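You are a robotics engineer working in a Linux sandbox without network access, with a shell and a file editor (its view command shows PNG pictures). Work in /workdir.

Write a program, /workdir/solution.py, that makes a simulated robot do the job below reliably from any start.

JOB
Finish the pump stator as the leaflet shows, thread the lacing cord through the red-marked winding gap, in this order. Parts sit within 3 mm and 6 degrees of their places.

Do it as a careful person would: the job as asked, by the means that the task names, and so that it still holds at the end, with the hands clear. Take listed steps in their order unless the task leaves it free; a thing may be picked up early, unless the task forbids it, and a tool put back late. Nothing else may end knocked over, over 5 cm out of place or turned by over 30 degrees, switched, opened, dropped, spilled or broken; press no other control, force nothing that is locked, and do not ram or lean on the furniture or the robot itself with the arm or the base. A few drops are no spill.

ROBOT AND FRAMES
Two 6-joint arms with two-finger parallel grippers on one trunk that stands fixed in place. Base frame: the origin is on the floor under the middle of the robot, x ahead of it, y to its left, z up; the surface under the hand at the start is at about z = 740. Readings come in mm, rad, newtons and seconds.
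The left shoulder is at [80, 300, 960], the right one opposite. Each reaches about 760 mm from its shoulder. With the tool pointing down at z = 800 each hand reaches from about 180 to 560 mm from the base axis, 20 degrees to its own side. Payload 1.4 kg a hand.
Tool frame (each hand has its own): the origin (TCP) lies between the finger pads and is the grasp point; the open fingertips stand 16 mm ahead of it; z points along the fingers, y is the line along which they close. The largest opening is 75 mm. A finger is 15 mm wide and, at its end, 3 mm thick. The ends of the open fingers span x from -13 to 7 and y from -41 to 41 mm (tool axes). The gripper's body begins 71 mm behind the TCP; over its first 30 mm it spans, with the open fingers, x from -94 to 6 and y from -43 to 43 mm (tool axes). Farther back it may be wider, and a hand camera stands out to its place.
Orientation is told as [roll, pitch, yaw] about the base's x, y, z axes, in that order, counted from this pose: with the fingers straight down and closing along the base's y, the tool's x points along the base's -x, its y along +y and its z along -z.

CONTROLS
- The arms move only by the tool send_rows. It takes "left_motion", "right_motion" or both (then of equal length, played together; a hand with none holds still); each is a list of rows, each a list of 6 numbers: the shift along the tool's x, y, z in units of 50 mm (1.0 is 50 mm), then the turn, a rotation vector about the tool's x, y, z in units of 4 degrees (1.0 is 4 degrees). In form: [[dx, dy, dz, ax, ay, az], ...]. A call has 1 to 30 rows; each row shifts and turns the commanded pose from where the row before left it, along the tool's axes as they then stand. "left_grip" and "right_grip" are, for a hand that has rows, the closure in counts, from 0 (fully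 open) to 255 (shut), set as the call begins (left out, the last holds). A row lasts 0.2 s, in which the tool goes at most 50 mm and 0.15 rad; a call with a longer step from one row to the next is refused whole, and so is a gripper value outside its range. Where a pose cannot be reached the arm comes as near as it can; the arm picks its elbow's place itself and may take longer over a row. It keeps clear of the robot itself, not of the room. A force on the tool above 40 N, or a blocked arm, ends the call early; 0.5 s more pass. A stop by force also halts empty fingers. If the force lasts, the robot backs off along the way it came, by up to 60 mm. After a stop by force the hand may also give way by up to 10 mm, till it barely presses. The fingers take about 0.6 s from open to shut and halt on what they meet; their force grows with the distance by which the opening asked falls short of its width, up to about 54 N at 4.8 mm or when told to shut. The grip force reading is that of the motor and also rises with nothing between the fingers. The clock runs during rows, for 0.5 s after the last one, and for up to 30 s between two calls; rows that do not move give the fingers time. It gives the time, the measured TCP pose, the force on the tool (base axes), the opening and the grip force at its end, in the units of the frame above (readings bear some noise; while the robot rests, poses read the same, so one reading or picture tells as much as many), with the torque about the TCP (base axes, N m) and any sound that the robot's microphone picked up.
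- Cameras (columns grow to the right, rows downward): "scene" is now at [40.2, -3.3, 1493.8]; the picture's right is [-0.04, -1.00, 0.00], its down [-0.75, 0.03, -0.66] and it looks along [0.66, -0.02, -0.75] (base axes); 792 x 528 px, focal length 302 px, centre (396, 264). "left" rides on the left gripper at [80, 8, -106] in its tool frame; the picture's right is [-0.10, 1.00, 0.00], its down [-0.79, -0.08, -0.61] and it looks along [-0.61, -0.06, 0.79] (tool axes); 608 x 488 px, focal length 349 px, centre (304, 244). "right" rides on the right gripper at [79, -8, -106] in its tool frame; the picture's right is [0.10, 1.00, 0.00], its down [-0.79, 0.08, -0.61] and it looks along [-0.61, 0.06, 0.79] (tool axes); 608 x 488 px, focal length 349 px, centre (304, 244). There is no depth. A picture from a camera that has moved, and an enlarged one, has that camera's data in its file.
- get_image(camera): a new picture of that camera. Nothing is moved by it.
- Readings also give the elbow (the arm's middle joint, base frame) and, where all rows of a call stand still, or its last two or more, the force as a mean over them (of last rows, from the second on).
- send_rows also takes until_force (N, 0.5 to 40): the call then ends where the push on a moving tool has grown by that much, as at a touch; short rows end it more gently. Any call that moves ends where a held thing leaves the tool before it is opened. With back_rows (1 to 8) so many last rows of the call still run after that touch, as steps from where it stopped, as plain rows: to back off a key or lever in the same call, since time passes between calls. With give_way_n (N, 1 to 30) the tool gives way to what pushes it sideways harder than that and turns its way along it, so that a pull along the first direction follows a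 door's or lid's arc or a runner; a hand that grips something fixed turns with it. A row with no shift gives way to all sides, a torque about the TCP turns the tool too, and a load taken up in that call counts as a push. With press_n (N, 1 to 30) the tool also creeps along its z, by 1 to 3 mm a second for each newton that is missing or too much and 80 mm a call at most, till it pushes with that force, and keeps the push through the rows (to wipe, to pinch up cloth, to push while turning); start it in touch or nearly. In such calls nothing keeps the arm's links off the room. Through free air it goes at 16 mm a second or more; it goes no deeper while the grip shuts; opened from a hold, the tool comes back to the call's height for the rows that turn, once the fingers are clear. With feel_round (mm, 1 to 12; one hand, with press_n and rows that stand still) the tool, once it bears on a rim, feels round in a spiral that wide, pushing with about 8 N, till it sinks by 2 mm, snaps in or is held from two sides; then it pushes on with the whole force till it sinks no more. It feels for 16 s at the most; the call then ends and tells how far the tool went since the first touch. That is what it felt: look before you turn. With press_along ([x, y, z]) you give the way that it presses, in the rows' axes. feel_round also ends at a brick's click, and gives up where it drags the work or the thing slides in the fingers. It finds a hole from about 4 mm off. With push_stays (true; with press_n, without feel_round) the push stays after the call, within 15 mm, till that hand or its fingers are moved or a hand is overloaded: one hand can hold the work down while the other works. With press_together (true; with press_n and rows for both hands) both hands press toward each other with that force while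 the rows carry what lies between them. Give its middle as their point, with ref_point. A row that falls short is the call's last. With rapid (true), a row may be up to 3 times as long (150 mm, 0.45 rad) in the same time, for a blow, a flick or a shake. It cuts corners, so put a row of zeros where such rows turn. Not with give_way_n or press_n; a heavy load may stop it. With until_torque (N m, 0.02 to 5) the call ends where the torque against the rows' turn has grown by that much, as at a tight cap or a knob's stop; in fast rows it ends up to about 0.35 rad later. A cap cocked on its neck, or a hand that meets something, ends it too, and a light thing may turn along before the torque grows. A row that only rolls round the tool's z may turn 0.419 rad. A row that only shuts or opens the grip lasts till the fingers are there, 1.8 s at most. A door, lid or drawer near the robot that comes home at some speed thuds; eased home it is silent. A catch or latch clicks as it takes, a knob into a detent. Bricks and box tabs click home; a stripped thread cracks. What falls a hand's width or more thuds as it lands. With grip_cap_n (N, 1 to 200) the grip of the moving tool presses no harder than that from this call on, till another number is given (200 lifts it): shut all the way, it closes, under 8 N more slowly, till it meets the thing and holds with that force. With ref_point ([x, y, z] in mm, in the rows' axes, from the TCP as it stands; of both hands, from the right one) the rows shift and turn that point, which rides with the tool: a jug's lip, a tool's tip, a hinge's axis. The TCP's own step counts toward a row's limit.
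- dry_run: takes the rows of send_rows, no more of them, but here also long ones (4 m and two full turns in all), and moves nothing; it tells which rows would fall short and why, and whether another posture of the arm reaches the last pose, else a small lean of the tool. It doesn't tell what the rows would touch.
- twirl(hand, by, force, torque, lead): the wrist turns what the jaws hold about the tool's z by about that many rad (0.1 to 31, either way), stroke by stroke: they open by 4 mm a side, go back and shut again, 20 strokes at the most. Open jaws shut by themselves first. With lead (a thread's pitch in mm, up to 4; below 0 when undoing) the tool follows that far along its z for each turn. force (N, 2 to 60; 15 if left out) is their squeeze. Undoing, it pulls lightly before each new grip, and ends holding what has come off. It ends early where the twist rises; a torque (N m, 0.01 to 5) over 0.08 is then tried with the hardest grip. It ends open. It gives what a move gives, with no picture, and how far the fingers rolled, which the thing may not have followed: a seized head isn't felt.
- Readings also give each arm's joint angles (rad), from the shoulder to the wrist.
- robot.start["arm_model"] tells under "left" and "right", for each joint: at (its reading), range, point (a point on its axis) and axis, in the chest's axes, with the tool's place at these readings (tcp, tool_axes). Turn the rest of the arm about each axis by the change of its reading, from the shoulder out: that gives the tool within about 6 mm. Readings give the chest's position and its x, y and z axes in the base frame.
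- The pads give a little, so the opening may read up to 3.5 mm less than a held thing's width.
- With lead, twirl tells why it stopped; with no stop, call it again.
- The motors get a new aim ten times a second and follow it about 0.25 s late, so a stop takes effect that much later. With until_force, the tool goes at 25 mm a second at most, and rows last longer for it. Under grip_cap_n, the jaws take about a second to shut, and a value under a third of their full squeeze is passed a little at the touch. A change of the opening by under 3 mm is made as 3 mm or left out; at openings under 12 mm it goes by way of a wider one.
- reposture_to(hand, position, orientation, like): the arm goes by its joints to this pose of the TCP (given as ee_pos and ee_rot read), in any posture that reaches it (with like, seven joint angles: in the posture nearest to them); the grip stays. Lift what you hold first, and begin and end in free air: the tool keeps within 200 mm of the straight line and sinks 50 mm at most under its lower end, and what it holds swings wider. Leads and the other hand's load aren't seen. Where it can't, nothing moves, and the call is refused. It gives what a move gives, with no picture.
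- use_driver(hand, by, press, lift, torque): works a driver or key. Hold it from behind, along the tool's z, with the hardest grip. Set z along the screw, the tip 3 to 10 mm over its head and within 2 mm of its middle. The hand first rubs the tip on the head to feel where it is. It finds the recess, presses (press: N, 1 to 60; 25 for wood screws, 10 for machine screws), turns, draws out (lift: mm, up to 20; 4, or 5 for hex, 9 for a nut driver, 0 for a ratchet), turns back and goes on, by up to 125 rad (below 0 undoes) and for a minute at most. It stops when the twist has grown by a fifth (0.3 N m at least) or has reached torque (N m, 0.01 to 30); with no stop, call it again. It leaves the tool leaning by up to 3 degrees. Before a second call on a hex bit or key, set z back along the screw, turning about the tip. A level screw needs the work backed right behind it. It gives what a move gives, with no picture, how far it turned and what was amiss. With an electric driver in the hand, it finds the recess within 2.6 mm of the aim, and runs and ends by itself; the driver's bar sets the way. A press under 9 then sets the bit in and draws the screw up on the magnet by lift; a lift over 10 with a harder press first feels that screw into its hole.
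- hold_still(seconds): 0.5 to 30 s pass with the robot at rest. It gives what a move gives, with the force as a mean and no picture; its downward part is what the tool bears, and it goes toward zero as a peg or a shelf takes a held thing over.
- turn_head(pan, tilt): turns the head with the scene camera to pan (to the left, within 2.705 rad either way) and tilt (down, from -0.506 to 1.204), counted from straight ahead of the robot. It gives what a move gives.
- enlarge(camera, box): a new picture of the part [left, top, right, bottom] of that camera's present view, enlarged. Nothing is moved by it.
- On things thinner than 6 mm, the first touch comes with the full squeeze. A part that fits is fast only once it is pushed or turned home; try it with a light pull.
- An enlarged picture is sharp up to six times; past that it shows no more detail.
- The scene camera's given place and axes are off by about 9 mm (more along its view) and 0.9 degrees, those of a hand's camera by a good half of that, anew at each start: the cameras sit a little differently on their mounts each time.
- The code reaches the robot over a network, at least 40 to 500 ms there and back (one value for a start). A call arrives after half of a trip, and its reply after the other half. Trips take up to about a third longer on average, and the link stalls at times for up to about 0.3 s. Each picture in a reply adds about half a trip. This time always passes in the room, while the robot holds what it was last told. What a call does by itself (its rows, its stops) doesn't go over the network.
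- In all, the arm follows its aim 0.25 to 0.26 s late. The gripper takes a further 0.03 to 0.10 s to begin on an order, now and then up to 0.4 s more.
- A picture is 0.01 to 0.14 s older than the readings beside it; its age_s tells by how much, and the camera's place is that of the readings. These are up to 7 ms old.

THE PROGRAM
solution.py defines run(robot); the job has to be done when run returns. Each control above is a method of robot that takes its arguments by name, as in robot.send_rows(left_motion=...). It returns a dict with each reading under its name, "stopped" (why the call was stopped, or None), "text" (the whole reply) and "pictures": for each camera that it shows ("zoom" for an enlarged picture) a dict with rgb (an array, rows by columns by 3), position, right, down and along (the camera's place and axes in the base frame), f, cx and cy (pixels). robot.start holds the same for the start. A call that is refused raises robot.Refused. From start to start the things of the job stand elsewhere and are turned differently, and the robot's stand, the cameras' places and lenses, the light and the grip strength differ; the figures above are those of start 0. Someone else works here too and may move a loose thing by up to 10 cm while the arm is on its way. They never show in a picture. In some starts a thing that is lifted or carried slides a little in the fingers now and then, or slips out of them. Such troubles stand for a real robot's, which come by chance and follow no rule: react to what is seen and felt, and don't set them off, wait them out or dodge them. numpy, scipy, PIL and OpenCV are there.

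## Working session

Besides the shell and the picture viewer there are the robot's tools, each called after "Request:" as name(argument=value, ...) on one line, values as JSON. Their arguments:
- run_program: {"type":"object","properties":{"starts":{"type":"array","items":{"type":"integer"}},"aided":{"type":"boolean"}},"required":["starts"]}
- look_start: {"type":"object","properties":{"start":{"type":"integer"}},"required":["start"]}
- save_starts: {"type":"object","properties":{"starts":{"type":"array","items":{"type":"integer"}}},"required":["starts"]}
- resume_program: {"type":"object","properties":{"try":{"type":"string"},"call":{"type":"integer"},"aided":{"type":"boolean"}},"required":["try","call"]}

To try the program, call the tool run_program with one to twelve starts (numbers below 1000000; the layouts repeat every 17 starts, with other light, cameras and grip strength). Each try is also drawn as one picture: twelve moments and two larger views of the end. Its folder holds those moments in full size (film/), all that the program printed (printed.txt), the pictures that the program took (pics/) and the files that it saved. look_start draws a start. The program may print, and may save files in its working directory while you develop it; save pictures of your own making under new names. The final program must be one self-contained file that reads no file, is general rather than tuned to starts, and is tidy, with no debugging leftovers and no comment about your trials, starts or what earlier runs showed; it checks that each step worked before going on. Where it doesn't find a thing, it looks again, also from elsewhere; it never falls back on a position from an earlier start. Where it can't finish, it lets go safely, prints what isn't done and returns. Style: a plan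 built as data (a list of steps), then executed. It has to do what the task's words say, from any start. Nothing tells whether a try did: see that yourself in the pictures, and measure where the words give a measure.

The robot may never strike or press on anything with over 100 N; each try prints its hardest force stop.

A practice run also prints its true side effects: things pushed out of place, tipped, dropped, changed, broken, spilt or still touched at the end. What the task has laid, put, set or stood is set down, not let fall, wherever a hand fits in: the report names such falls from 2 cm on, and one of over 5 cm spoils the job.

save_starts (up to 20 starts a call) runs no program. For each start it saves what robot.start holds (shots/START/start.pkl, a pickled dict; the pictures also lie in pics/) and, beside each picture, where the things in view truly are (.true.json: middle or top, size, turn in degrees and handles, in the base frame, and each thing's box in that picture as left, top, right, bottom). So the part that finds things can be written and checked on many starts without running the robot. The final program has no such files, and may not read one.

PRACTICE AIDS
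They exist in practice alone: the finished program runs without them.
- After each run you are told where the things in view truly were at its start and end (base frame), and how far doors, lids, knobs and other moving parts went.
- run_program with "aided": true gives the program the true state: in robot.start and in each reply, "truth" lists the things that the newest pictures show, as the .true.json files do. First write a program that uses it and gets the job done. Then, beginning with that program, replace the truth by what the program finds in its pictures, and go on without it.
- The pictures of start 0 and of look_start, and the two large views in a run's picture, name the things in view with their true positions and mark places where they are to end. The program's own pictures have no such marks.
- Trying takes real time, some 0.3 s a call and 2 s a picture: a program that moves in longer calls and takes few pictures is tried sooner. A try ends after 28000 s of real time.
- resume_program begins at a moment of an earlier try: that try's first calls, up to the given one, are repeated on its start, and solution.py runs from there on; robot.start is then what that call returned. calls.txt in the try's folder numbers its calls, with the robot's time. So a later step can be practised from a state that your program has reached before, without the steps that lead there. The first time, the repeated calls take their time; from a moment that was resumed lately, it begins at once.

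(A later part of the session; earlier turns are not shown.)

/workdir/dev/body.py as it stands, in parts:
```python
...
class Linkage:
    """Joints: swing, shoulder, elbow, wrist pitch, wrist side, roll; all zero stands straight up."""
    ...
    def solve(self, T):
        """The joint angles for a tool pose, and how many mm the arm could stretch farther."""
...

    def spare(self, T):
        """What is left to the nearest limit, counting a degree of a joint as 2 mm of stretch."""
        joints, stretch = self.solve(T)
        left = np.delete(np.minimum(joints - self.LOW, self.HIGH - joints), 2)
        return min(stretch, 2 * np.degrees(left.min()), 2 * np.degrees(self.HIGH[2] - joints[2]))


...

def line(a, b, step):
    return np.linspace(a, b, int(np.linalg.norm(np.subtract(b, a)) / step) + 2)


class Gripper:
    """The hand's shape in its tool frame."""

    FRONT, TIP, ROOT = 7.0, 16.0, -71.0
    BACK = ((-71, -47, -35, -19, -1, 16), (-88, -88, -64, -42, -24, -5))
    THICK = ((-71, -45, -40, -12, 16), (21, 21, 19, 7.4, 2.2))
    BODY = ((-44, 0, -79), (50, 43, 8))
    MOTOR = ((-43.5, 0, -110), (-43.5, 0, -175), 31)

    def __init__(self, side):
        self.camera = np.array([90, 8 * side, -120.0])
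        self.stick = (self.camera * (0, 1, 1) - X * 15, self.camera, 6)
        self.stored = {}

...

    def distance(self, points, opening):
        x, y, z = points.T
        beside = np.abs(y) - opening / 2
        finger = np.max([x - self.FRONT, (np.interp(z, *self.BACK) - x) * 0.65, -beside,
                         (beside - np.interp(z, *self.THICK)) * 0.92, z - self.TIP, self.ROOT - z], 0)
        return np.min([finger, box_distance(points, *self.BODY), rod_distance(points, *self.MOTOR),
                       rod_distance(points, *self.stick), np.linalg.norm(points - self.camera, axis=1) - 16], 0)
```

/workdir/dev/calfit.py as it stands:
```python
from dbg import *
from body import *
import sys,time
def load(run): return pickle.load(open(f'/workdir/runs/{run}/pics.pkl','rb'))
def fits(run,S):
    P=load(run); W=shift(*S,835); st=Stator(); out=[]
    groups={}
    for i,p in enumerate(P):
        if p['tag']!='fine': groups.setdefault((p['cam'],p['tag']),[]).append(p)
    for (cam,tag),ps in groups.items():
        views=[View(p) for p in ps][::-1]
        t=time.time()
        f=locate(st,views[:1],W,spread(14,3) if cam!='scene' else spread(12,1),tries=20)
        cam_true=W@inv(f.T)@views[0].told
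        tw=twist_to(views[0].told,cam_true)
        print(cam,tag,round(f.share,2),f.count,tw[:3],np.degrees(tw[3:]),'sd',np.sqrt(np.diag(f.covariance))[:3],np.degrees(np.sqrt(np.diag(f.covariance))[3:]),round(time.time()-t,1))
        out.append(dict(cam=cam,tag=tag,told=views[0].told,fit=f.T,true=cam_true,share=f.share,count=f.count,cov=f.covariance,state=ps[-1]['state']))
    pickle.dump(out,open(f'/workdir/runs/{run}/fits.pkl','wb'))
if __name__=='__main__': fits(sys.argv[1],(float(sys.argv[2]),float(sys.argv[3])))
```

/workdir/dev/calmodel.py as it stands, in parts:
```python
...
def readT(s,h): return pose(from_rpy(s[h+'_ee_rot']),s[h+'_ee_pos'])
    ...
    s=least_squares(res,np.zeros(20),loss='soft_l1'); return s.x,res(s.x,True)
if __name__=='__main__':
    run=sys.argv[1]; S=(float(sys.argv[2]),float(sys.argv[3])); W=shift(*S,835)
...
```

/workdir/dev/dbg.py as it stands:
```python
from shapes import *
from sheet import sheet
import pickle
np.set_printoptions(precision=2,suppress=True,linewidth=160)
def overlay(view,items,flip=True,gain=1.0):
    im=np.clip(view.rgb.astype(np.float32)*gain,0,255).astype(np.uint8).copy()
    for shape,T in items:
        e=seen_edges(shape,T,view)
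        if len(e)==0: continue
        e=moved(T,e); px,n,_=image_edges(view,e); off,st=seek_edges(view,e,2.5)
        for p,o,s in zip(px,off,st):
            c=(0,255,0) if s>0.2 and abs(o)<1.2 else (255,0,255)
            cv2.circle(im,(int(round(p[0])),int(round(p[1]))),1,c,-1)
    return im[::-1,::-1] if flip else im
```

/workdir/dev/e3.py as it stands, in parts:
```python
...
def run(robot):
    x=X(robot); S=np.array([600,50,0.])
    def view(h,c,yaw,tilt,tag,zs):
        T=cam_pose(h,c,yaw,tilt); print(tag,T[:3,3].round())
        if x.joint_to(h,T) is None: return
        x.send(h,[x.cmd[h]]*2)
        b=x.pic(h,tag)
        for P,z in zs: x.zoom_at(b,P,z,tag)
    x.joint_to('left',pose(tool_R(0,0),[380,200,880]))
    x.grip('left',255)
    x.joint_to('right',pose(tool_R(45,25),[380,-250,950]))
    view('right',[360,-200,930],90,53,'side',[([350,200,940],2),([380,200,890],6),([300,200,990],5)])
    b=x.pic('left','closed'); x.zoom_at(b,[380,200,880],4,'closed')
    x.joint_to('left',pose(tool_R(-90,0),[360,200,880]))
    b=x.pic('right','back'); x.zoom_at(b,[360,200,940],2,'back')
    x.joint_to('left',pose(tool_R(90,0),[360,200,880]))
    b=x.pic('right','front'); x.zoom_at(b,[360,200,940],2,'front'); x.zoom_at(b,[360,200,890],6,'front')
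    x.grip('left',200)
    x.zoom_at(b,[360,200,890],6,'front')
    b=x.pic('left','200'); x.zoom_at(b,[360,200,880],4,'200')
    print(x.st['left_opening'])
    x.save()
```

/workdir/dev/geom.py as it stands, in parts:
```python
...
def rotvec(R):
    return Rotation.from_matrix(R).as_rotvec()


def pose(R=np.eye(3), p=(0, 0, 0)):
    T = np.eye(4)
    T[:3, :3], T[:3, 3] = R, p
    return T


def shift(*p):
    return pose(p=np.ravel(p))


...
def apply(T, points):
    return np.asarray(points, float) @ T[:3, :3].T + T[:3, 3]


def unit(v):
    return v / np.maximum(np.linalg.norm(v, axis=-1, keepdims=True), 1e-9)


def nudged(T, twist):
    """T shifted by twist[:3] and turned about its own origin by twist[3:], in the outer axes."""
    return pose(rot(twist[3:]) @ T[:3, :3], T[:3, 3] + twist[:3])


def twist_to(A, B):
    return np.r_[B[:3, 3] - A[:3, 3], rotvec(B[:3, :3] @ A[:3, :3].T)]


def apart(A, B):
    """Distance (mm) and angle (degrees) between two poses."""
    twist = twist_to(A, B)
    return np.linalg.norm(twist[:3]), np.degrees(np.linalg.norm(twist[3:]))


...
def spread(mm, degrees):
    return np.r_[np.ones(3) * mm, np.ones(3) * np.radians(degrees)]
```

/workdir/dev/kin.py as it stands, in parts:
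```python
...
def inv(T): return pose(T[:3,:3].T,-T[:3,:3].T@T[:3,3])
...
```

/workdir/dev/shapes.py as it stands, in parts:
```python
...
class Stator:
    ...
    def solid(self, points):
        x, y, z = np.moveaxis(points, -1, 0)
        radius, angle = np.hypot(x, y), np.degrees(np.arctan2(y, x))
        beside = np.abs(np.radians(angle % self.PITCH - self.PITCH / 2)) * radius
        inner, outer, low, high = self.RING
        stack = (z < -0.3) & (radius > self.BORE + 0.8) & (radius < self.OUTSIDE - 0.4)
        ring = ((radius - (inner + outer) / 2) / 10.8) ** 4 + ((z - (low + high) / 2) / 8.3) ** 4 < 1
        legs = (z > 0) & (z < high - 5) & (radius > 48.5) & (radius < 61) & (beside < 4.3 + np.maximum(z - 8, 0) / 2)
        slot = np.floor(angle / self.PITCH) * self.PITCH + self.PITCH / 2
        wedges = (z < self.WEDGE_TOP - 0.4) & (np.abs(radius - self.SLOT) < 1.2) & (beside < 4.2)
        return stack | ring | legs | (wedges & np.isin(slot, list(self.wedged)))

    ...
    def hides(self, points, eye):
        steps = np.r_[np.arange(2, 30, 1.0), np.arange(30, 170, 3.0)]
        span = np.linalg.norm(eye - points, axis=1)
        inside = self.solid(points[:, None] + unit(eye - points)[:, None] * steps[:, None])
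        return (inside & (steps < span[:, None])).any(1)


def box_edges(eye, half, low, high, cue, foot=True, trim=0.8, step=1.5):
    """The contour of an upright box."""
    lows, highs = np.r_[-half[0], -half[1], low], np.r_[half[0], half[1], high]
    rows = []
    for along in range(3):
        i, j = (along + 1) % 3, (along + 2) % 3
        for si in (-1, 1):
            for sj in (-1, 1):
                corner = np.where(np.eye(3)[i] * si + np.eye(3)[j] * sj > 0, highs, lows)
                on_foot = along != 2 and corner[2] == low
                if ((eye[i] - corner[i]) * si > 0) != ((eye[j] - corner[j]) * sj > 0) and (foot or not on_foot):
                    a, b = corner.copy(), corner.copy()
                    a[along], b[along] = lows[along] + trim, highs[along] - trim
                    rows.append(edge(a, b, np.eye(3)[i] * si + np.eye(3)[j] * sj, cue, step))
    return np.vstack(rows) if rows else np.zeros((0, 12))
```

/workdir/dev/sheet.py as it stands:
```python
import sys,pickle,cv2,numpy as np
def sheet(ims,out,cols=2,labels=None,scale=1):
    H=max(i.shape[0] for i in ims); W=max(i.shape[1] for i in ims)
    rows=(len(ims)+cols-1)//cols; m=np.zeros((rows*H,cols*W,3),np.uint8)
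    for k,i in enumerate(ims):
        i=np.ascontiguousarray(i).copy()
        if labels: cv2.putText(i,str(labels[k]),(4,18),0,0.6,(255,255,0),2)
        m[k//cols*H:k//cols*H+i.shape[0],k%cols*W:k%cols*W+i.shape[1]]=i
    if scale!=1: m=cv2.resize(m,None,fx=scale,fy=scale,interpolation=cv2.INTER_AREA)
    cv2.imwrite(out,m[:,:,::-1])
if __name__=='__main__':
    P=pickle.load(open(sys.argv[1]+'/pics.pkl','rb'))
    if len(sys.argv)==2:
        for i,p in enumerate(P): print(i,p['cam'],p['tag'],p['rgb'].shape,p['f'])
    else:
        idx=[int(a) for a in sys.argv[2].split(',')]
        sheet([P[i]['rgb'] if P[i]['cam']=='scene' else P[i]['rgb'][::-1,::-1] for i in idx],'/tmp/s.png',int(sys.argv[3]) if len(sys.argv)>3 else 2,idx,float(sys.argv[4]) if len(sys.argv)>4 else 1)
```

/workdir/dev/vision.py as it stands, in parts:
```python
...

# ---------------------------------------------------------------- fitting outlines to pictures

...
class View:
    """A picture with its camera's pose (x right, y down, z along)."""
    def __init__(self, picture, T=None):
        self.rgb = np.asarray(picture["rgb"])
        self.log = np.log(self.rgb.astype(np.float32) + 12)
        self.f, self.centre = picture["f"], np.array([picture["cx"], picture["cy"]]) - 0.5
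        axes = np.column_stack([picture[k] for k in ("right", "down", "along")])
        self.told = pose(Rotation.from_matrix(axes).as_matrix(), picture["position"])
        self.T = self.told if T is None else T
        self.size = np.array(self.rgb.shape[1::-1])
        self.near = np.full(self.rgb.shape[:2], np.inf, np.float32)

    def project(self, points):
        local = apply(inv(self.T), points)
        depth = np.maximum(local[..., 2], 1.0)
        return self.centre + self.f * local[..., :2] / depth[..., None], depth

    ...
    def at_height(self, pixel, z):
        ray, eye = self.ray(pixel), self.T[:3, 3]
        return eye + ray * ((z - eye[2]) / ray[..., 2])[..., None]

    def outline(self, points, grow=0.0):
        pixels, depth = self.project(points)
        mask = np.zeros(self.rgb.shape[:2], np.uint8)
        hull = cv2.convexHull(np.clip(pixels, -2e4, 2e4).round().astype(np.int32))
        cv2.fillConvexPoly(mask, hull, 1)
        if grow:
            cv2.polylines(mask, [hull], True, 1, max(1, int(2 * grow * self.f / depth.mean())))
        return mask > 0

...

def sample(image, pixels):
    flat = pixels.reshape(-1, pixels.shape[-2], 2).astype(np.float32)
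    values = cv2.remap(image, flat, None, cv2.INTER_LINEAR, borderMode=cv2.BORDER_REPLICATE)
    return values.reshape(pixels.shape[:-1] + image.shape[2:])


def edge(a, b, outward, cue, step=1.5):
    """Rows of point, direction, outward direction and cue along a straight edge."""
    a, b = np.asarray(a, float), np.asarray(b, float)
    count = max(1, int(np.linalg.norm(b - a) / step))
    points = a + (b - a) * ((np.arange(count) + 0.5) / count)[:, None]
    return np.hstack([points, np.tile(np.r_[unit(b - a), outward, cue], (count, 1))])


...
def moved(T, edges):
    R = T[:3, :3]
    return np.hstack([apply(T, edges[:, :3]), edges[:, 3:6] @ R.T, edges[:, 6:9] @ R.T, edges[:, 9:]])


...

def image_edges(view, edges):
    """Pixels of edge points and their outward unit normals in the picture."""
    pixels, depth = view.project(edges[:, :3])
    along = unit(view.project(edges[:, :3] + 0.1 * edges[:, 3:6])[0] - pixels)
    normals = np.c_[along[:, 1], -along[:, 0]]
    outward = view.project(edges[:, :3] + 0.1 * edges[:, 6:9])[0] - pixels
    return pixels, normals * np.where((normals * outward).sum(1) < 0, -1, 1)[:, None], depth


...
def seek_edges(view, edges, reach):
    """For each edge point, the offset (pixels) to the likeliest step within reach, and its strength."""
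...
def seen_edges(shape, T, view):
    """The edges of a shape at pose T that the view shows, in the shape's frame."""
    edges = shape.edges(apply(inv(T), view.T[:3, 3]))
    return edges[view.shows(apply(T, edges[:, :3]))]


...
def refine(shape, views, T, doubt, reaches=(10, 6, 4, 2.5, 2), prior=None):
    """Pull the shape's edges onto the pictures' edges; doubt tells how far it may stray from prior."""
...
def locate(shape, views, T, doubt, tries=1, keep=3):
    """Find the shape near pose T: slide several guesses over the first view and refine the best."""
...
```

View /tmp/s.png

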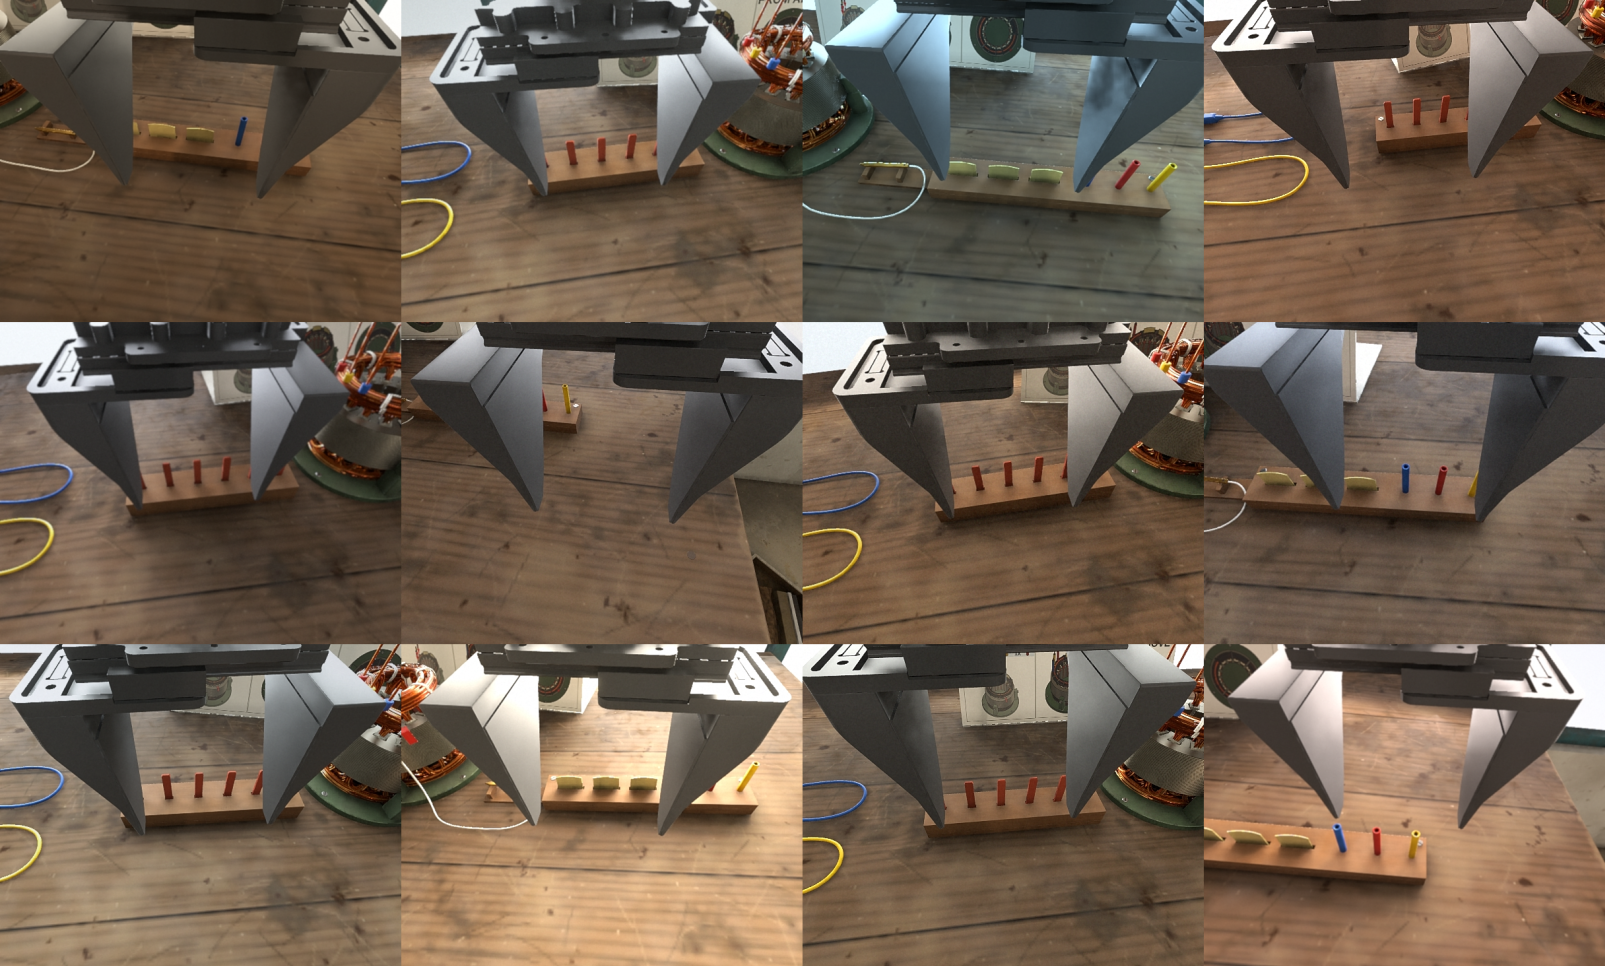

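```bash
cd /workdir; cat > dev/fing.py <<'E'
from calmodel import *
class Fingers:
    # front outer edge (x,y,z), back inner edge
    def __init__(s,opening=75,p=None):
        s.w=opening
        s.p=np.array([[7,2.2,16],[7,7.4,-12],[7,19,-40],[7,0,16],[-5,0,16],[-24,0,-1],[-42,1,-19],[-64,3,-35]],float) if p is None else p
    def features(s,eye):
        p=s.p+Y*s.w/2
        for side in(-1,1):
            q=p*(1,side,1)
            for i,j,out in((0,1,Y*side),(1,2,Y*side),(0,4,Z),(4,5,Z-X),(5,6,Z-X),(6,7,Z-X)):
                d=unit(q[j]-q[i]); yield (i,j,side),edge(q[i]+d*1.0,q[j]-d*1.0,out,EITHER,1.0 if i in(0,4) else 2)
    def edges(s,eye): return np.vstack([e for _,e in s.features(eye)])
def startviews():
    for s in range(17):
        st=pickle.load(open(f'/workdir/shots/{s}/start.pkl','rb'))
        for h in('left','right'):
            v=View(st['pictures'][h]); v.T=inv(readT(st,h))@v.told; yield s,h,v,st[h+'_opening']
def doubt(v):
    R=v.T[:3,:3]; C=np.zeros((6,6)); C[:3,:3]=R@np.diag([5,5,9.])**2@R.T; C[3:,3:]=np.eye(3)*np.radians(0.6)**2; return C
if __name__=='__main__':
    ims=[]
    for s,h,v,w in startviews():
        F=Fingers(w); f=locate(F,[v],np.eye(4),doubt(v),tries=12,keep=4)
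        M=inv(v.T)@inv(f.T)@v.T
        print(s,h,round(f.share,2),M[:3,3],np.degrees(rotvec(M[:3,:3])))
        if s<3: ims.append(cv2.resize(overlay(v,[(F,f.T)],gain=1.3)[20:340],None,fx=1.3,fy=1.3))
    sheet(ims,'/tmp/s.png',2)
E
dev/py dev/fing.py
```

```text
0 left 0.65 [ 3.24 -1.79  2.67] [0.14 0.02 0.05]
0 right 0.56 [-3.77  1.43 10.71] [ 0.17 -0.31 -0.62]
1 left 0.67 [ 1.06  1.5  -6.71] [0.18 0.12 0.33]
1 right 0.65 [-3.62  1.31  6.46] [-0.1  -0.02  0.01]
2 left 0.69 [-1.16  6.99  2.87] [0.31 0.04 0.14]
2 right 0.63 [ 4.57 -1.61  9.96] [ 0.2  -0.05 -0.15]
3 left 0.69 [ 3.91 -3.12  2.61] [0.6 0.1 0.2]
3 right 0.66 [-3.06 -0.66  5.01] [ 0.13 -0.04  0.02]
4 left 0.66 [ 7.22 -4.    2.03] [ 0.06 -0.1  -0.27]
4 right 0.51 [-3.05  0.46  3.25] [-0.04  0.04 -0.38]
5 left 0.64 [-1.1  -3.41 -9.83] [ 0.23  0.   -0.03]
5 right 0.65 [2.12 4.18 1.26] [0.24 0.09 0.09]
6 left 0.39 [-5.01 -7.3  10.73] [-0.01 -0.07 -0.04]
6 right 0.6 [ 0.63 -2.74 12.56] [0.02 0.12 0.21]
7 left 0.68 [-5.76 -4.65 -1.  ] [-0.03 -0.13 -0.2 ]
7 right 0.69 [ -0.84  -2.21 -10.09] [0.33 0.07 0.04]
8 left 0.6 [ 2.7 -1.   7.3] [ 0.11 -0.01 -0.09]
8 right 0.65 [ 1.04  3.67 11.55] [ 0.21 -0.05 -0.21]
9 left 0.67 [ 5.58 -0.17 -2.36] [0.   0.18 0.4 ]
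9 right 0.66 [-0.14  1.09 -0.23] [ 0.27 -0.14 -0.35]
10 left 0.66 [-0.51 -5.6  -0.93] [0.05 0.15 0.3 ]
10 right 0.6 [-0.44  0.29  4.77] [0.35 0.03 0.08]
11 left 0.64 [ 0.59  0.12 12.11] [ 0.26 -0.2  -0.34]
11 right 0.67 [-3.    2.11 -1.96] [0.39 0.18 0.34]
12 left 0.67 [ 0.78 -4.86 -2.21] [ 0.18 -0.21 -0.43]
12 right 0.4 [4.51 0.95 8.71] [-0.23  0.11 -0.09]
13 left 0.63 [ 3.26 -1.78  2.  ] [ 0.25 -0.01 -0.07]
13 right 0.65 [ 4.9  -6.49 -1.23] [ 0.32  0.02 -0.02]
14 left 0.64 [-0.21 -4.12 -5.39] [ 0.22 -0.03  0.04]
14 right 0.65 [-2.8  -0.81  3.3 ] [0.26 0.11 0.31]
15 left 0.65 [ 2.88 -7.06  6.5 ] [ 0.13 -0.07 -0.06]
15 right 0.64 [ 5.62 -0.61  0.78] [ 0.27 -0.09 -0.34]
16 left 0.56 [-1.97 -2.87  3.55] [0.21 0.12 0.22]
16 right 0.57 [-3.15 -2.88 -3.32] [ 0.39 -0.02 -0.09]
```

View /tmp/s.png

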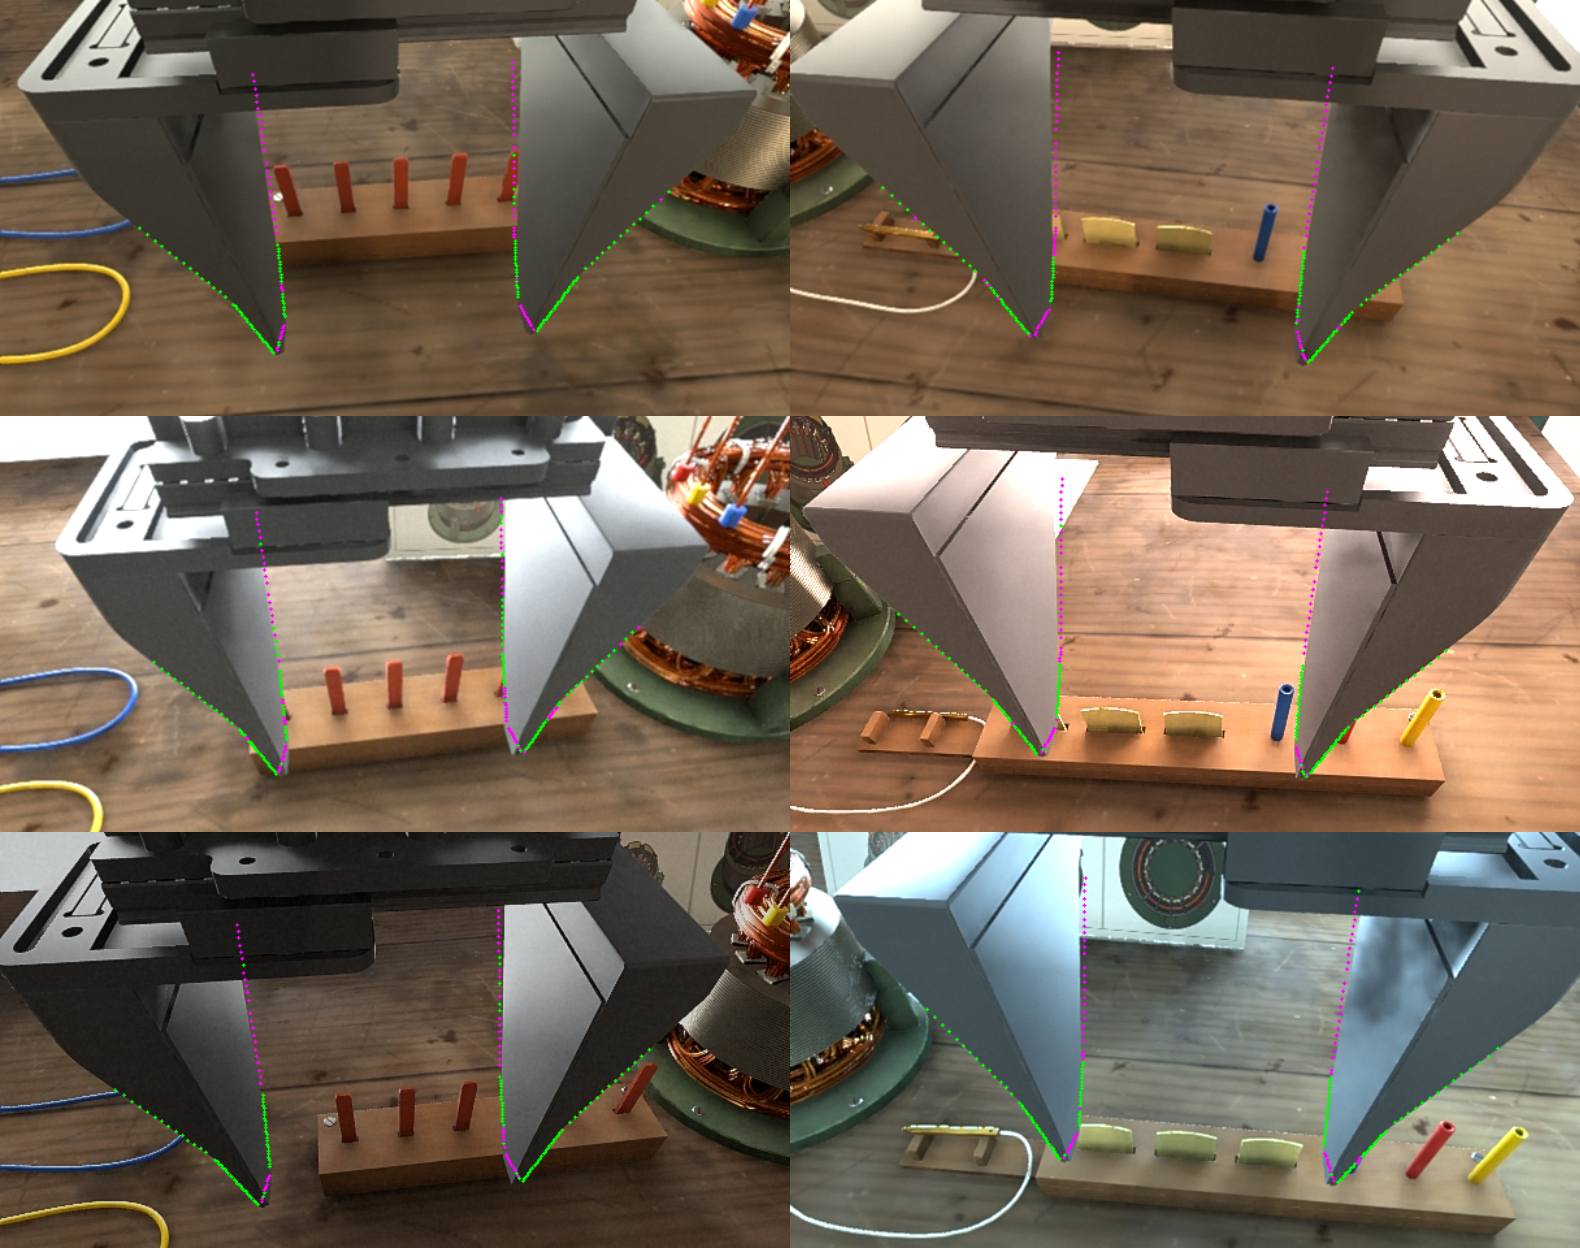

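```bash
cd /workdir; sed -i 's/(0,4,Z),(4,5,Z-X),(5,6,Z-X),(6,7,Z-X))/(3,4,Z),(4,5,Z-X),(5,6,Z-X))/; s/1.0 if i in(0,4) else 2/1.0 if i in(0,3,4) else 1.5/' dev/fing.py
cat > /tmp/fb.py <<'E'
from fing import *
V=list(startviews()); p=Fingers().p; p[5,1]=0.5; p[6,1]=2.5
Ts=[locate(Fingers(w,p),[v],np.eye(4),doubt(v),tries=12,keep=4).T for s,h,v,w in V]
free=[(0,1),(1,1),(1,2),(2,1),(3,1),(4,0),(4,1),(5,1),(6,1)]
p0=p.copy()
for it in range(6):
    obs=[]
    for (s,h,v,w),T in zip(V,Ts):
        F=Fingers(w,p)
        for (i,j,side),e in F.features(None):
            q=(p+Y*w/2)*(1,side,1); t=(e[:,:3]-q[i])@(q[j]-q[i])/((q[j]-q[i])**2).sum()
            E=moved(T,e); px,n,_=image_edges(v,E); off,st=seek_edges(v,E,3); k=st>0.2
            obs.append((len(obs)//10,i,j,side,t[k],n[k],(px*n).sum(1)[k]+off[k]))
    def unpack(x):
        pp=p.copy()
        for k,(a,b) in enumerate(free): pp[a,b]+=x[k]
        return pp,[nudged(T,x[len(free)+6*k:len(free)+6*k+6]*[1,1,1,.01,.01,.01]) for k,T in enumerate(Ts)]
    Li=[np.linalg.cholesky(np.linalg.inv(doubt(v))).T for _,_,v,_ in V]
    def res(x):
        pp,TT=unpack(x); r=[]
        for k,i,j,side,t,n,f in obs:
            v,w=V[k][2:]; q=(pp+Y*w/2)*(1,side,1)
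            r.append(((v.project(apply(TT[k],q[i]+t[:,None]*(q[j]-q[i])))[0]*n).sum(1)-f)/0.7)
        r+=[Li[k]@twist_to(np.eye(4),T) for k,T in enumerate(TT)]
        return np.concatenate(r+[(pp-p0).ravel()/2])
    s=least_squares(res,np.zeros(len(free)+6*len(V)),loss='soft_l1',max_nfev=4); p,Ts=unpack(s.x)
    print(p[:7].round(2).tolist())
    fs=[refine(Fingers(w,p),[v],T,doubt(v),(4,3,2),np.eye(4)) for (s,h,v,w),T in zip(V,Ts)]; Ts=[f.T for f in fs]
print(np.array([f.share for f in fs]))
M=np.array([twist_to(np.eye(4),inv(v.T)@inv(T)@v.T) for (s,h,v,w),T in zip(V,Ts)]); M[:,3:]=np.degrees(M[:,3:])
print(M[0::2].mean(0),M[1::2].mean(0),M.std(0),np.sqrt(np.diag(fs[0].covariance)))
E
time dev/py /tmp/fb.py
```

```text
[[7.0, 2.55, 16.0], [7.0, 7.28, -10.98], [7.0, 19.4, -40.0], [7.0, -0.17, 16.0], [-4.4, -0.24, 16.0], [-24.0, 0.91, -1.0], [-42.0, 2.55, -19.0]]
[[7.0, 2.87, 16.0], [7.0, 7.48, -10.39], [7.0, 19.86, -40.0], [7.0, -0.2, 16.0], [-4.19, -0.22, 16.0], [-24.0, 1.01, -1.0], [-42.0, 2.65, -19.0]]
[[7.0, 3.08, 16.0], [7.0, 7.64, -10.14], [7.0, 20.13, -40.0], [7.0, -0.17, 16.0], [-4.13, -0.15, 16.0], [-24.0, 1.11, -1.0], [-42.0, 2.74, -19.0]]
[[7.0, 3.21, 16.0], [7.0, 7.76, -10.11], [7.0, 20.27, -40.0], [7.0, -0.1, 16.0], [-4.12, -0.07, 16.0], [-24.0, 1.19, -1.0], [-42.0, 2.82, -19.0]]
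[[7.0, 3.3, 16.0], [7.0, 7.86, -10.15], [7.0, 20.36, -40.0], [7.0, -0.02, 16.0], [-4.15, 0.01, 16.0], [-24.0, 1.26, -1.0], [-42.0, 2.89, -19.0]]
[[7.0, 3.39, 16.0], [7.0, 7.95, -10.19], [7.0, 20.43, -40.0], [7.0, 0.06, 16.0], [-4.17, 0.08, 16.0], [-24.0, 1.33, -1.0], [-42.0, 2.96, -19.0]]
[0.99 0.9  0.98 0.99 1.   0.98 1.   0.97 0.96 0.95 0.96 1.   0.55 0.96 0.96 0.97 0.95 0.97 0.99 0.92 0.96 0.93 1.   1.   0.99 0.98 0.97 0.99 0.96 0.97 0.98
 0.92 0.92 0.95]
[ 0.59 -3.05 -1.1   0.06  0.09 -0.19] [ 0.02 -0.74  2.35  0.11 -0.13  0.06] [3.19 3.29 6.88 0.21 0.19 0.31] [0.2  0.23 0.53 0.01 0.01 0.01]
real	1m26.495s
user	1m20.639s
sys	0m5.004s
```

```bash
cd /workdir
python3 - <<'E'
s=open('/workdir/dev/body.py').read()
s=s.replace('''    BACK = ((-71, -47, -35, -19, -1, 16), (-88, -88, -64, -42, -24, -5))
    THICK = ((-71, -45, -40, -12, 16), (21, 21, 19, 7.4, 2.2))''','''    BACK = ((-71, -47, -35, -19, -1, 16), (-88, -88, -64, -42, -24, -4.2))
    THICK = ((-71, -45, -40, -10.2, 16), (22, 22, 20.4, 7.9, 3.3))''')
s=s.replace('''    def distance(self, points, opening):''','''    def pieces(self, opening):
        """Convex pieces, for telling what the hand hides."""
        for low, high in ((-10.2, self.TIP), (-40, -10.2), (self.ROOT, -40)):
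            corners = np.array([(x, y + opening / 2, z) for z in (low, high)
                                for x in (self.FRONT, np.interp(z, *self.BACK))
                                for y in (0, np.interp(z, *self.THICK))])
            yield corners
            yield corners * (1, -1, 1)
        yield box_corners(*self.BODY)
        yield box_corners((-43.5, 0, -145), (29, 29, 60))

    def distance(self, points, opening):''')
s=s.replace('''def line(a, b, step):''','''def box_corners(middle, half):
    return middle + np.array([(x, y, z) for x in (-1, 1) for y in (-1, 1) for z in (-1, 1)]) * half


def line(a, b, step):''')
s+='''

class Fingers:
    """The fingers' outline as their own camera sees it."""

    OUTER = ((7, 3.3, 16), (7, 7.86, -10.15), (7, 20.36, -40))
    INNER = ((7, 0, 16), (-4.15, 0, 16), (-24, 1.26, -1), (-42, 2.89, -19))

    def __init__(self, opening):
        rows = []
        for side in (-1, 1):
            for chain, outward in ((self.OUTER, Y * side), (self.INNER, Z - X / 2)):
                corners = (np.array(chain) + Y * opening / 2) * (1, side, 1)
                rows += [edge(a + unit(b - a), b - unit(b - a), outward, EITHER, 1.2)
                         for a, b in zip(corners, corners[1:])]
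        self.rows = np.vstack(rows)

    def edges(self, eye):
        return self.rows
'''
open('/workdir/dev/body.py','w').write(s)
E
cat > dev/arm.py <<'E'
from body import *

# ---------------------------------------------------------------- moving an arm


class Trouble(Exception):
    """A step did not work out."""


def cross_matrix(v):
    return np.cross(np.eye(3), v)


class Arm:
    """An arm's readings, the joint angles it was last told, and what is known of its errors."""

    WIDEST = 75.0
    PLAY = np.radians([0.1, 0.06, 0.06, 0.12, 0.18, 0.2])

    def __init__(self, robot, name):
        self.robot, self.name = robot, name
        first, shoulder = np.add(robot.start["arm_model"][name]["point"][:2], robot.start["chest position"])
        self.linkage = Linkage((first[0], first[1], shoulder[2]))
        self.gripper = Gripper(np.sign(first[1]))
        self.offsets = np.zeros(6)
        self.note(robot.start)
        self.told = self.read.copy()
        picture = robot.start["pictures"][name]
        self.mount = inv(self.tool) @ View(picture).told
        self.lens = picture["f"], np.array(picture["rgb"].shape[1::-1])
        self.held = None

    def note(self, reply):
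        R = Rotation.from_euler("xyz", reply[self.name + "_ee_rot"]).as_matrix() @ POINTING_DOWN
        self.read = self.linkage.solve(pose(R, reply[self.name + "_ee_pos"]))[0]
        self.opening = reply[self.name + "_opening"]
        self.force = np.array(reply.get(self.name + "_mean force", reply[self.name + "_wrist_force"]))

    @property
    def joints(self):
        return self.read + self.offsets

    @property
    def tool(self):
        return self.linkage.tool(self.joints)

    @property
    def aim(self):
        """Where the tool would be if the joints did just as they were told."""
        return self.linkage.tool(self.told + self.offsets)

    @property
    def camera(self):
        return self.tool @ self.mount

    def joints_for(self, T):
        return self.linkage.solve(T)[0]

    def spare(self, T):
        return self.linkage.spare(T, self.offsets)

    def follow(self, path, opening=None, **options):
        """Run through these true joint angles, one row each; False if something stopped the arm."""
        if opening is not None:
            options[self.name + "_grip"] = int(np.clip(round(255 * (1 - opening / self.WIDEST)), 0, 255))
        for first in range(0, len(path), 30):
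            chunk = np.array(path[first:first + 30]) - self.offsets
            poses = [self.linkage.tool(joints) for joints in [self.told, *chunk]]
            steps = [inv(a) @ b for a, b in zip(poses, poses[1:])]
            rows = [[*(step[:3, 3] / 50), *(np.degrees(rotvec(step[:3, :3])) / 4)] for step in steps]
            self.reply = self.robot.send_rows(**{self.name + "_motion": rows}, **options)
            self.note(self.reply)
            self.told = self.read.copy() if self.reply["stopped"] else chunk[-1]
            if self.reply["stopped"]:
                return False
        return True

    def swing(self, start, goal, step=36.0):
        """Joint angles on the straight way between two postures, a row apart."""
        samples = [self.linkage.tool(joints) for joints in np.linspace(start, goal, 6)]
        gaps = np.array([apart(a, b) for a, b in zip(samples, samples[1:])])
        rows = 5 * max((gaps / (step, min(step / 5, 7.5))).max(), np.abs(goal - start).max() / 5 / 0.14)
        return list(np.linspace(start, goal, int(rows) + 2)[1:])

    def straight(self, start, goal, step=12.0):
        """Joint angles on the straight way between two tool poses."""
        distance, angle = apart(start, goal)
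        rows = int(max(distance / step, angle / min(step / 2, 7))) + 1
        twist = twist_to(start, goal)
        return [self.joints_for(nudged(start, twist * (k + 1) / rows)) for k in range(rows)]

    def glide(self, goal, step=12.0, **options):
        return self.follow(self.straight(self.aim, goal, step), **options)

    def rest(self, rows=1, **options):
        return self.follow([self.told + self.offsets] * rows, **options)

    def sensitivity(self, point):
        """How a pose seen at this point shifts with each joint's offset and with the camera's mount."""
        frames = self.linkage.frames(self.joints)
        columns = []
        for T, axis in zip(frames, self.linkage.AXES):
            axis = T[:3, :3] @ axis
            columns.append(np.r_[np.cross(axis, point - T[:3, 3]), axis])
        R, lever = frames[-1][:3, :3], point - frames[-1][:3, 3]
        return np.hstack([np.array(columns).T, np.block([[R, -cross_matrix(lever) @ R], [np.zeros((3, 3)), R]])])


class Calibration:
    """A Kalman filter over both arms' joint offsets and camera mounts and the stator's pose."""

    def __init__(self, arms, stator):
        self.slices = {arm: slice(6 + 12 * k, 18 + 12 * k) for k, arm in enumerate(arms)}
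        self.stator = stator
        each = np.r_[np.radians([1.0, 1.0, 1.0, 2.5, 2.5, 2.5]), spread(6, 0.5)]
        self.P = np.diag(np.r_[12, 12, 3, np.radians([0.01, 0.01, 1.0]), each, each] ** 2)

    def set_mount(self, arm, mount, covariance):
        arm.mount = mount
        block = slice(self.slices[arm].start + 6, self.slices[arm].stop)
        self.P[block, block] = covariance + np.diag(spread(0.3, 0.05) ** 2)

    def model(self, arm, point):
        H = np.zeros((6, len(self.P)))
        H[:, self.slices[arm]] = arm.sensitivity(point)
        H[:, :6] = -np.eye(6)
        H[:3, 3:6] = cross_matrix(point - self.stator[:3, 3])
        play = H[:, self.slices[arm]][:, :6] * arm.PLAY
        return H, play @ play.T + np.diag(spread(0.5, 0.1) ** 2)

    def doubt(self, arm, point):
        """The covariance of where this arm's camera would see a pose that is fixed to the bench."""
        H, noise = self.model(arm, point)
        return H @ self.P @ H.T + noise

    def learn(self, arm, seen, covariance):
        """Take in a sighting of the stator, given in the camera's frame."""
        total = np.zeros(len(self.P))
        for _ in range(3):
            found = arm.camera @ seen
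            H, noise = self.model(arm, found[:3, 3])
            gain = self.P @ H.T @ np.linalg.inv(H @ self.P @ H.T + noise + 4 * covariance)
            change = gain @ (twist_to(found, self.stator) + H @ total) - total
            total += change
            self.stator = nudged(self.stator, change[:6])
            for each, block in self.slices.items():
                each.offsets = each.offsets + change[block][:6]
                each.mount = nudged(np.eye(4), change[block][6:]) @ each.mount
        self.P = (np.eye(len(self.P)) - gain @ H) @ self.P
        joints = np.arange(6) + self.slices[arm].start
        self.P[joints, joints] += (0.3 * arm.PLAY) ** 2
E
python3 - <<'E'
s=open('/workdir/dev/body.py').read()
s=s.replace('''    def spare(self, T):''','''    def spare(self, T, offsets=0.0):''').replace('''        joints, stretch = self.solve(T)
''','''        joints, stretch = self.solve(T)
        joints = joints - offsets
''')
open('/workdir/dev/body.py','w').write(s)
E
cat > /tmp/ek.py <<'E'
from calmodel import *
from arm import *
import json,glob
class R: pass
P=load('008_start24'); r=R(); r.start=pickle.load(open('/workdir/shots/7/start.pkl','rb'))
for h in('left','right'):
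    j=json.load(open(f'/workdir/runs/008_start24/pics/000_{h}.json')); 
    if h=='left': print(j)
E
dev/py /tmp/ek.py; ls runs/008_start24/pics | head -5
```

```text
{'position': [320.1, 308.7, 989.6], 'right': [0.0962, 0.9954, 0.0011], 'down': [0.7881, -0.0768, 0.6108], 'along': [0.608, -0.0578, -0.7918], 'f': 349.4, 'cx': 304.0, 'cy': 244.0, 'age_s': 0.031}
000_left.json
000_left.png
000_right.json
000_right.png
000_scene.json
```

```bash
cd /workdir; python3 - <<'E'
s=open('/workdir/dev/vision.py').read()
a=s.index('    def outline(self'); b=s.index('def sample(')
s=s[:a]+'''    def frames(self, points, border=4):
        pixels, depth = self.project(points)
        return ((pixels > border) & (pixels < self.size - 1 - border)).all(-1) & (depth > 20)

    def shows(self, points):
        shown = self.frames(points)
        for screen in self.screens:
            shown[shown] = ~hidden(points[shown], self.T[:3, 3], screen)
        return shown


def hidden(points, eye, solid):
    """Which of the points have something solid on the way to the eye."""
    span = np.linalg.norm(eye - points, axis=1)
    steps = np.r_[np.arange(2, 20, 1.5), np.arange(20, 150, 3.0), np.arange(150, 420, 9.0)]
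    steps = steps[steps < span.max(initial=0) - 20]
    spots = points[:, None] + unit(eye - points)[:, None] * steps[:, None]
    return (solid(spots.reshape(-1, 3)).reshape(spots.shape[:2]) & (steps < span[:, None] - 20)).any(1)


'''+s[b:]
s=s.replace("        self.near = np.full(self.rgb.shape[:2], np.inf, np.float32)\n","        self.screens = []\n        self.slopes = {}\n")
s=s.replace('''def image_edges(view''','''def contour(corners, eye, cue, step=1.2):
    """The contour of the convex body with these corners."""
    middle = corners.mean(0)
    sight = unit(middle - eye)
    across = unit(np.cross(sight, (0.31, 0.52, 0.8)))
    rays = corners - eye
    flat = np.c_[rays @ across, rays @ np.cross(sight, across)] / (rays @ sight)[:, None]
    ring = corners[cv2.convexHull((flat * 1000).astype(np.float32), returnPoints=False)[:, 0]]
    rows = []
    for a, b in zip(ring, np.roll(ring, -1, 0)):
        outward = unit(np.cross(a - eye, b - eye))
        rows.append(edge(a, b, outward * np.sign(outward @ (a - middle)), cue, step))
    return np.vstack(rows)


def image_edges(view''')
s=s.replace('''    edges = shape.edges(apply(inv(T), view.T[:3, 3]))
    return edges[view.shows(apply(T, edges[:, :3]))]''','''    eye = apply(inv(T), view.T[:3, 3])
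    edges = shape.edges(eye)
    edges = edges[np.abs((unit(eye - edges[:, :3]) * edges[:, 3:6]).sum(1)) < 0.95]
    return edges[view.shows(apply(T, edges[:, :3]))]''')
s+='''

def scan(shape, view, T, count):
    """The poses, level with T, where the shape's edges suit the picture best."""
    edges = moved(T, shape.edges(apply(inv(T), view.T[:3, 3])))
    edges = edges[apply(inv(T), edges[:, :3])[:, 2] > shape.sunk(T)]
    edges = edges[::len(edges) // 90 + 1]
    pixels, normals, _ = image_edges(view, edges)
    cue = tuple(edges[0, 9:])
    if cue not in view.slopes:
        smooth = cv2.GaussianBlur(view.log @ np.float32(cue), (0, 0), 1.5)
        dx, dy = (cv2.Sobel(smooth, cv2.CV_32F, k, 1 - k)[::2, ::2] / 2 for k in (1, 0))
        steps = [np.maximum(-dx * np.cos(a) - dy * np.sin(a), 0) for a in np.arange(16) * np.pi / 8]
        view.slopes[cue] = [np.pad(step / (step + 0.25), 150) for step in steps]
    anchor = view.project(apply(T, shape.middle))[0]
    height, width = np.array(view.slopes[cue][0].shape) - 300
    score = np.zeros((height, width), np.float32)
    ways = np.round(np.arctan2(normals[:, 1], normals[:, 0]) * 8 / np.pi).astype(int) % 16
    for (column, row), way in zip(np.clip((pixels - anchor) / 2 + 150, 0, 300).round().astype(int), ways):
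        score += view.slopes[cue][way][row:row + height, column:column + width] / len(ways)
    rows, columns = np.nonzero(score == cv2.dilate(score, np.ones((15, 15), np.uint8)))
    best = np.argsort(-score[rows, columns])[:count]
    middle = apply(T, shape.middle)
    return [(score[rows[k], columns[k]], shift(view.at_height((2 * columns[k], 2 * rows[k]), middle[2]) - middle) @ T)
            for k in best]
'''
open('/workdir/dev/vision.py','w').write(s)

s=open('/workdir/dev/shapes.py').read()
a=s.index('    def edges(self, eye):'); b=s.index('def box_edges(')
s=s[:a]+'''    def edges(self, eye):
        rows = np.vstack([rows for _, rows in self.features(eye)])
        return rows[~hidden(rows[:, :3], eye, self.solid)]


'''+s[b:]
s=s.replace('''        x, y, z = np.moveaxis(points, -1, 0)
''','''        x, y, z = points.T
''').replace("stack = (z < -0.3) & (radius","stack = (z < -0.3) & (radius")
open('/workdir/dev/shapes.py','w').write(s)
s=open('/workdir/dev/body.py').read()
a=s.index('    def pieces(self'); b=s.index('    def distance(self, points, opening)')
s=s[:a]+s[b:]
open('/workdir/dev/body.py','w').write(s)
E
cat > /tmp/z.py <<'E'
from calfit import *
A=load('005_start7')
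ims=[cv2.resize(A[8]['rgb'][::-1,::-1][0:120,70:290],None,fx=3,fy=3),cv2.resize(A[13]['rgb'][::-1,::-1][100:330,180:560],None,fx=1.7,fy=1.7),cv2.resize(A[14]['rgb'][::-1,::-1][200:380,180:540],None,fx=1.8,fy=1.8),cv2.resize(A[16]['rgb'][::-1,::-1][50:170,240:440],None,fx=3,fy=3)]
sheet(ims,'/tmp/s.png',2)
E
dev/py /tmp/z.py
```

```text
(no output)
```

View /tmp/s.png

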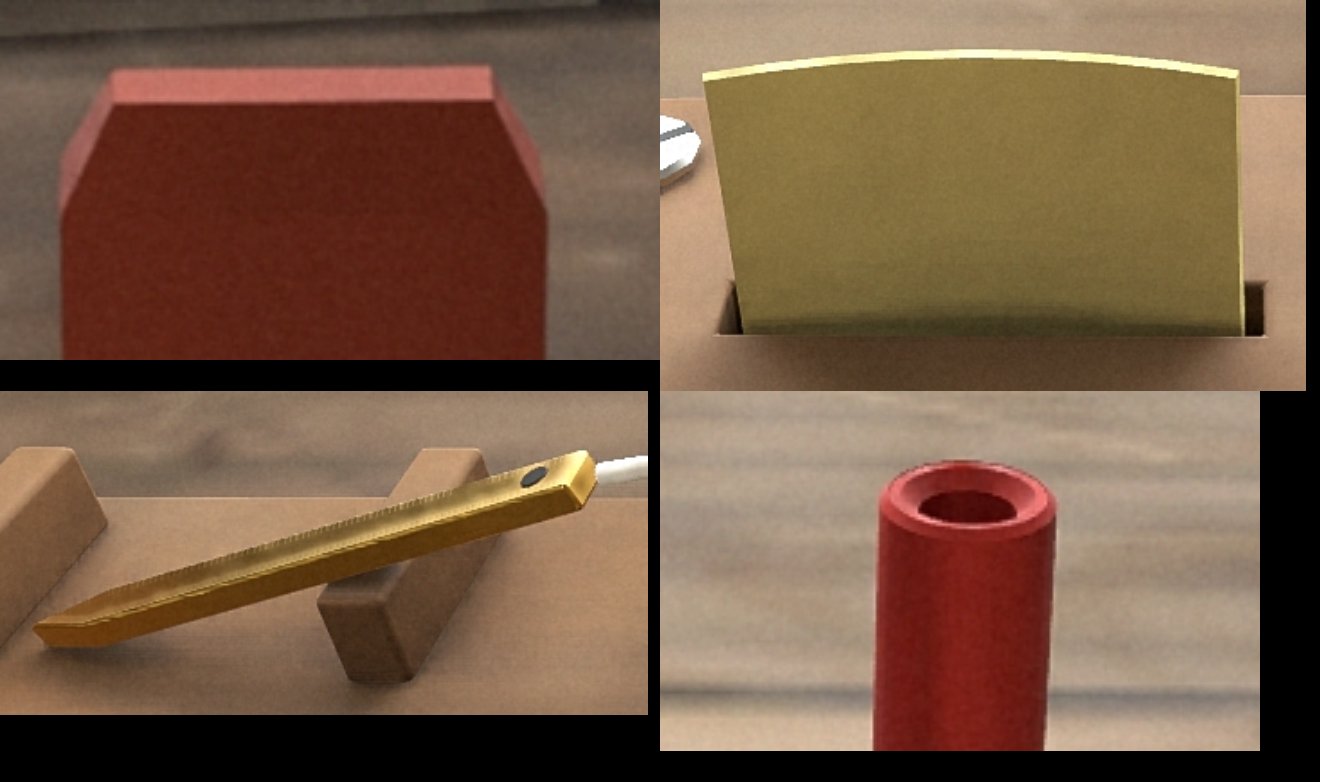

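```bash
cd /workdir; python3 - <<'E'
import json,glob
for s in range(17):
    seen={}
    for f in glob.glob(f'shots/{s}/pics/*.true.json'):
        for t in json.load(open(f))['things']:
            seen[t['name']]=t
    g=seen.get('red-marked winding gap'); S=[g['top'][0]+46,g['top'][1]+46] if g else None
    print(s,S,[(n,[round(t.get('centre',t.get('top'))[0]-S[0]),round(t.get('centre',t.get('top'))[1]-S[1]),t.get('centre',t.get('top'))[2]],t.get('size'),t.get('yaw')) for n,t in seen.items() if S and not any(k in n for k in('wedge','separ','sleeve','lacing','gap','patch','plug'))])
E
python3 dev/sheet.py runs/005_start7 6,12,9,17 2
```

```text
0 [600.0, 50.0] []
1 [550.0, 50.0] []
2 [550.0, 0.0] []
3 [600.0, 0.0] []
4 [550.0, 50.0] []
5 [550.0, 50.0] []
6 [550.0, 100.0] []
7 [500.0, 150.0] [('pump stator leaflet', [264, 91, 873.0], [420.0, 193.0, 265.0], -82.0)]
8 [600.0, 0.0] []
9 [550.0, 50.0] []
10 [550.0, -50.0] []
11 [600.0, -50.0] []
12 [550.0, 100.0] []
13 [550.0, 50.0] []
14 [600.0, 0.0] []
15 [550.0, 50.0] []
16 [500.0, 150.0] [('pump stator leaflet', [258, -17, 873.0], [420.0, 193.0, 265.0], -85.0)]
```

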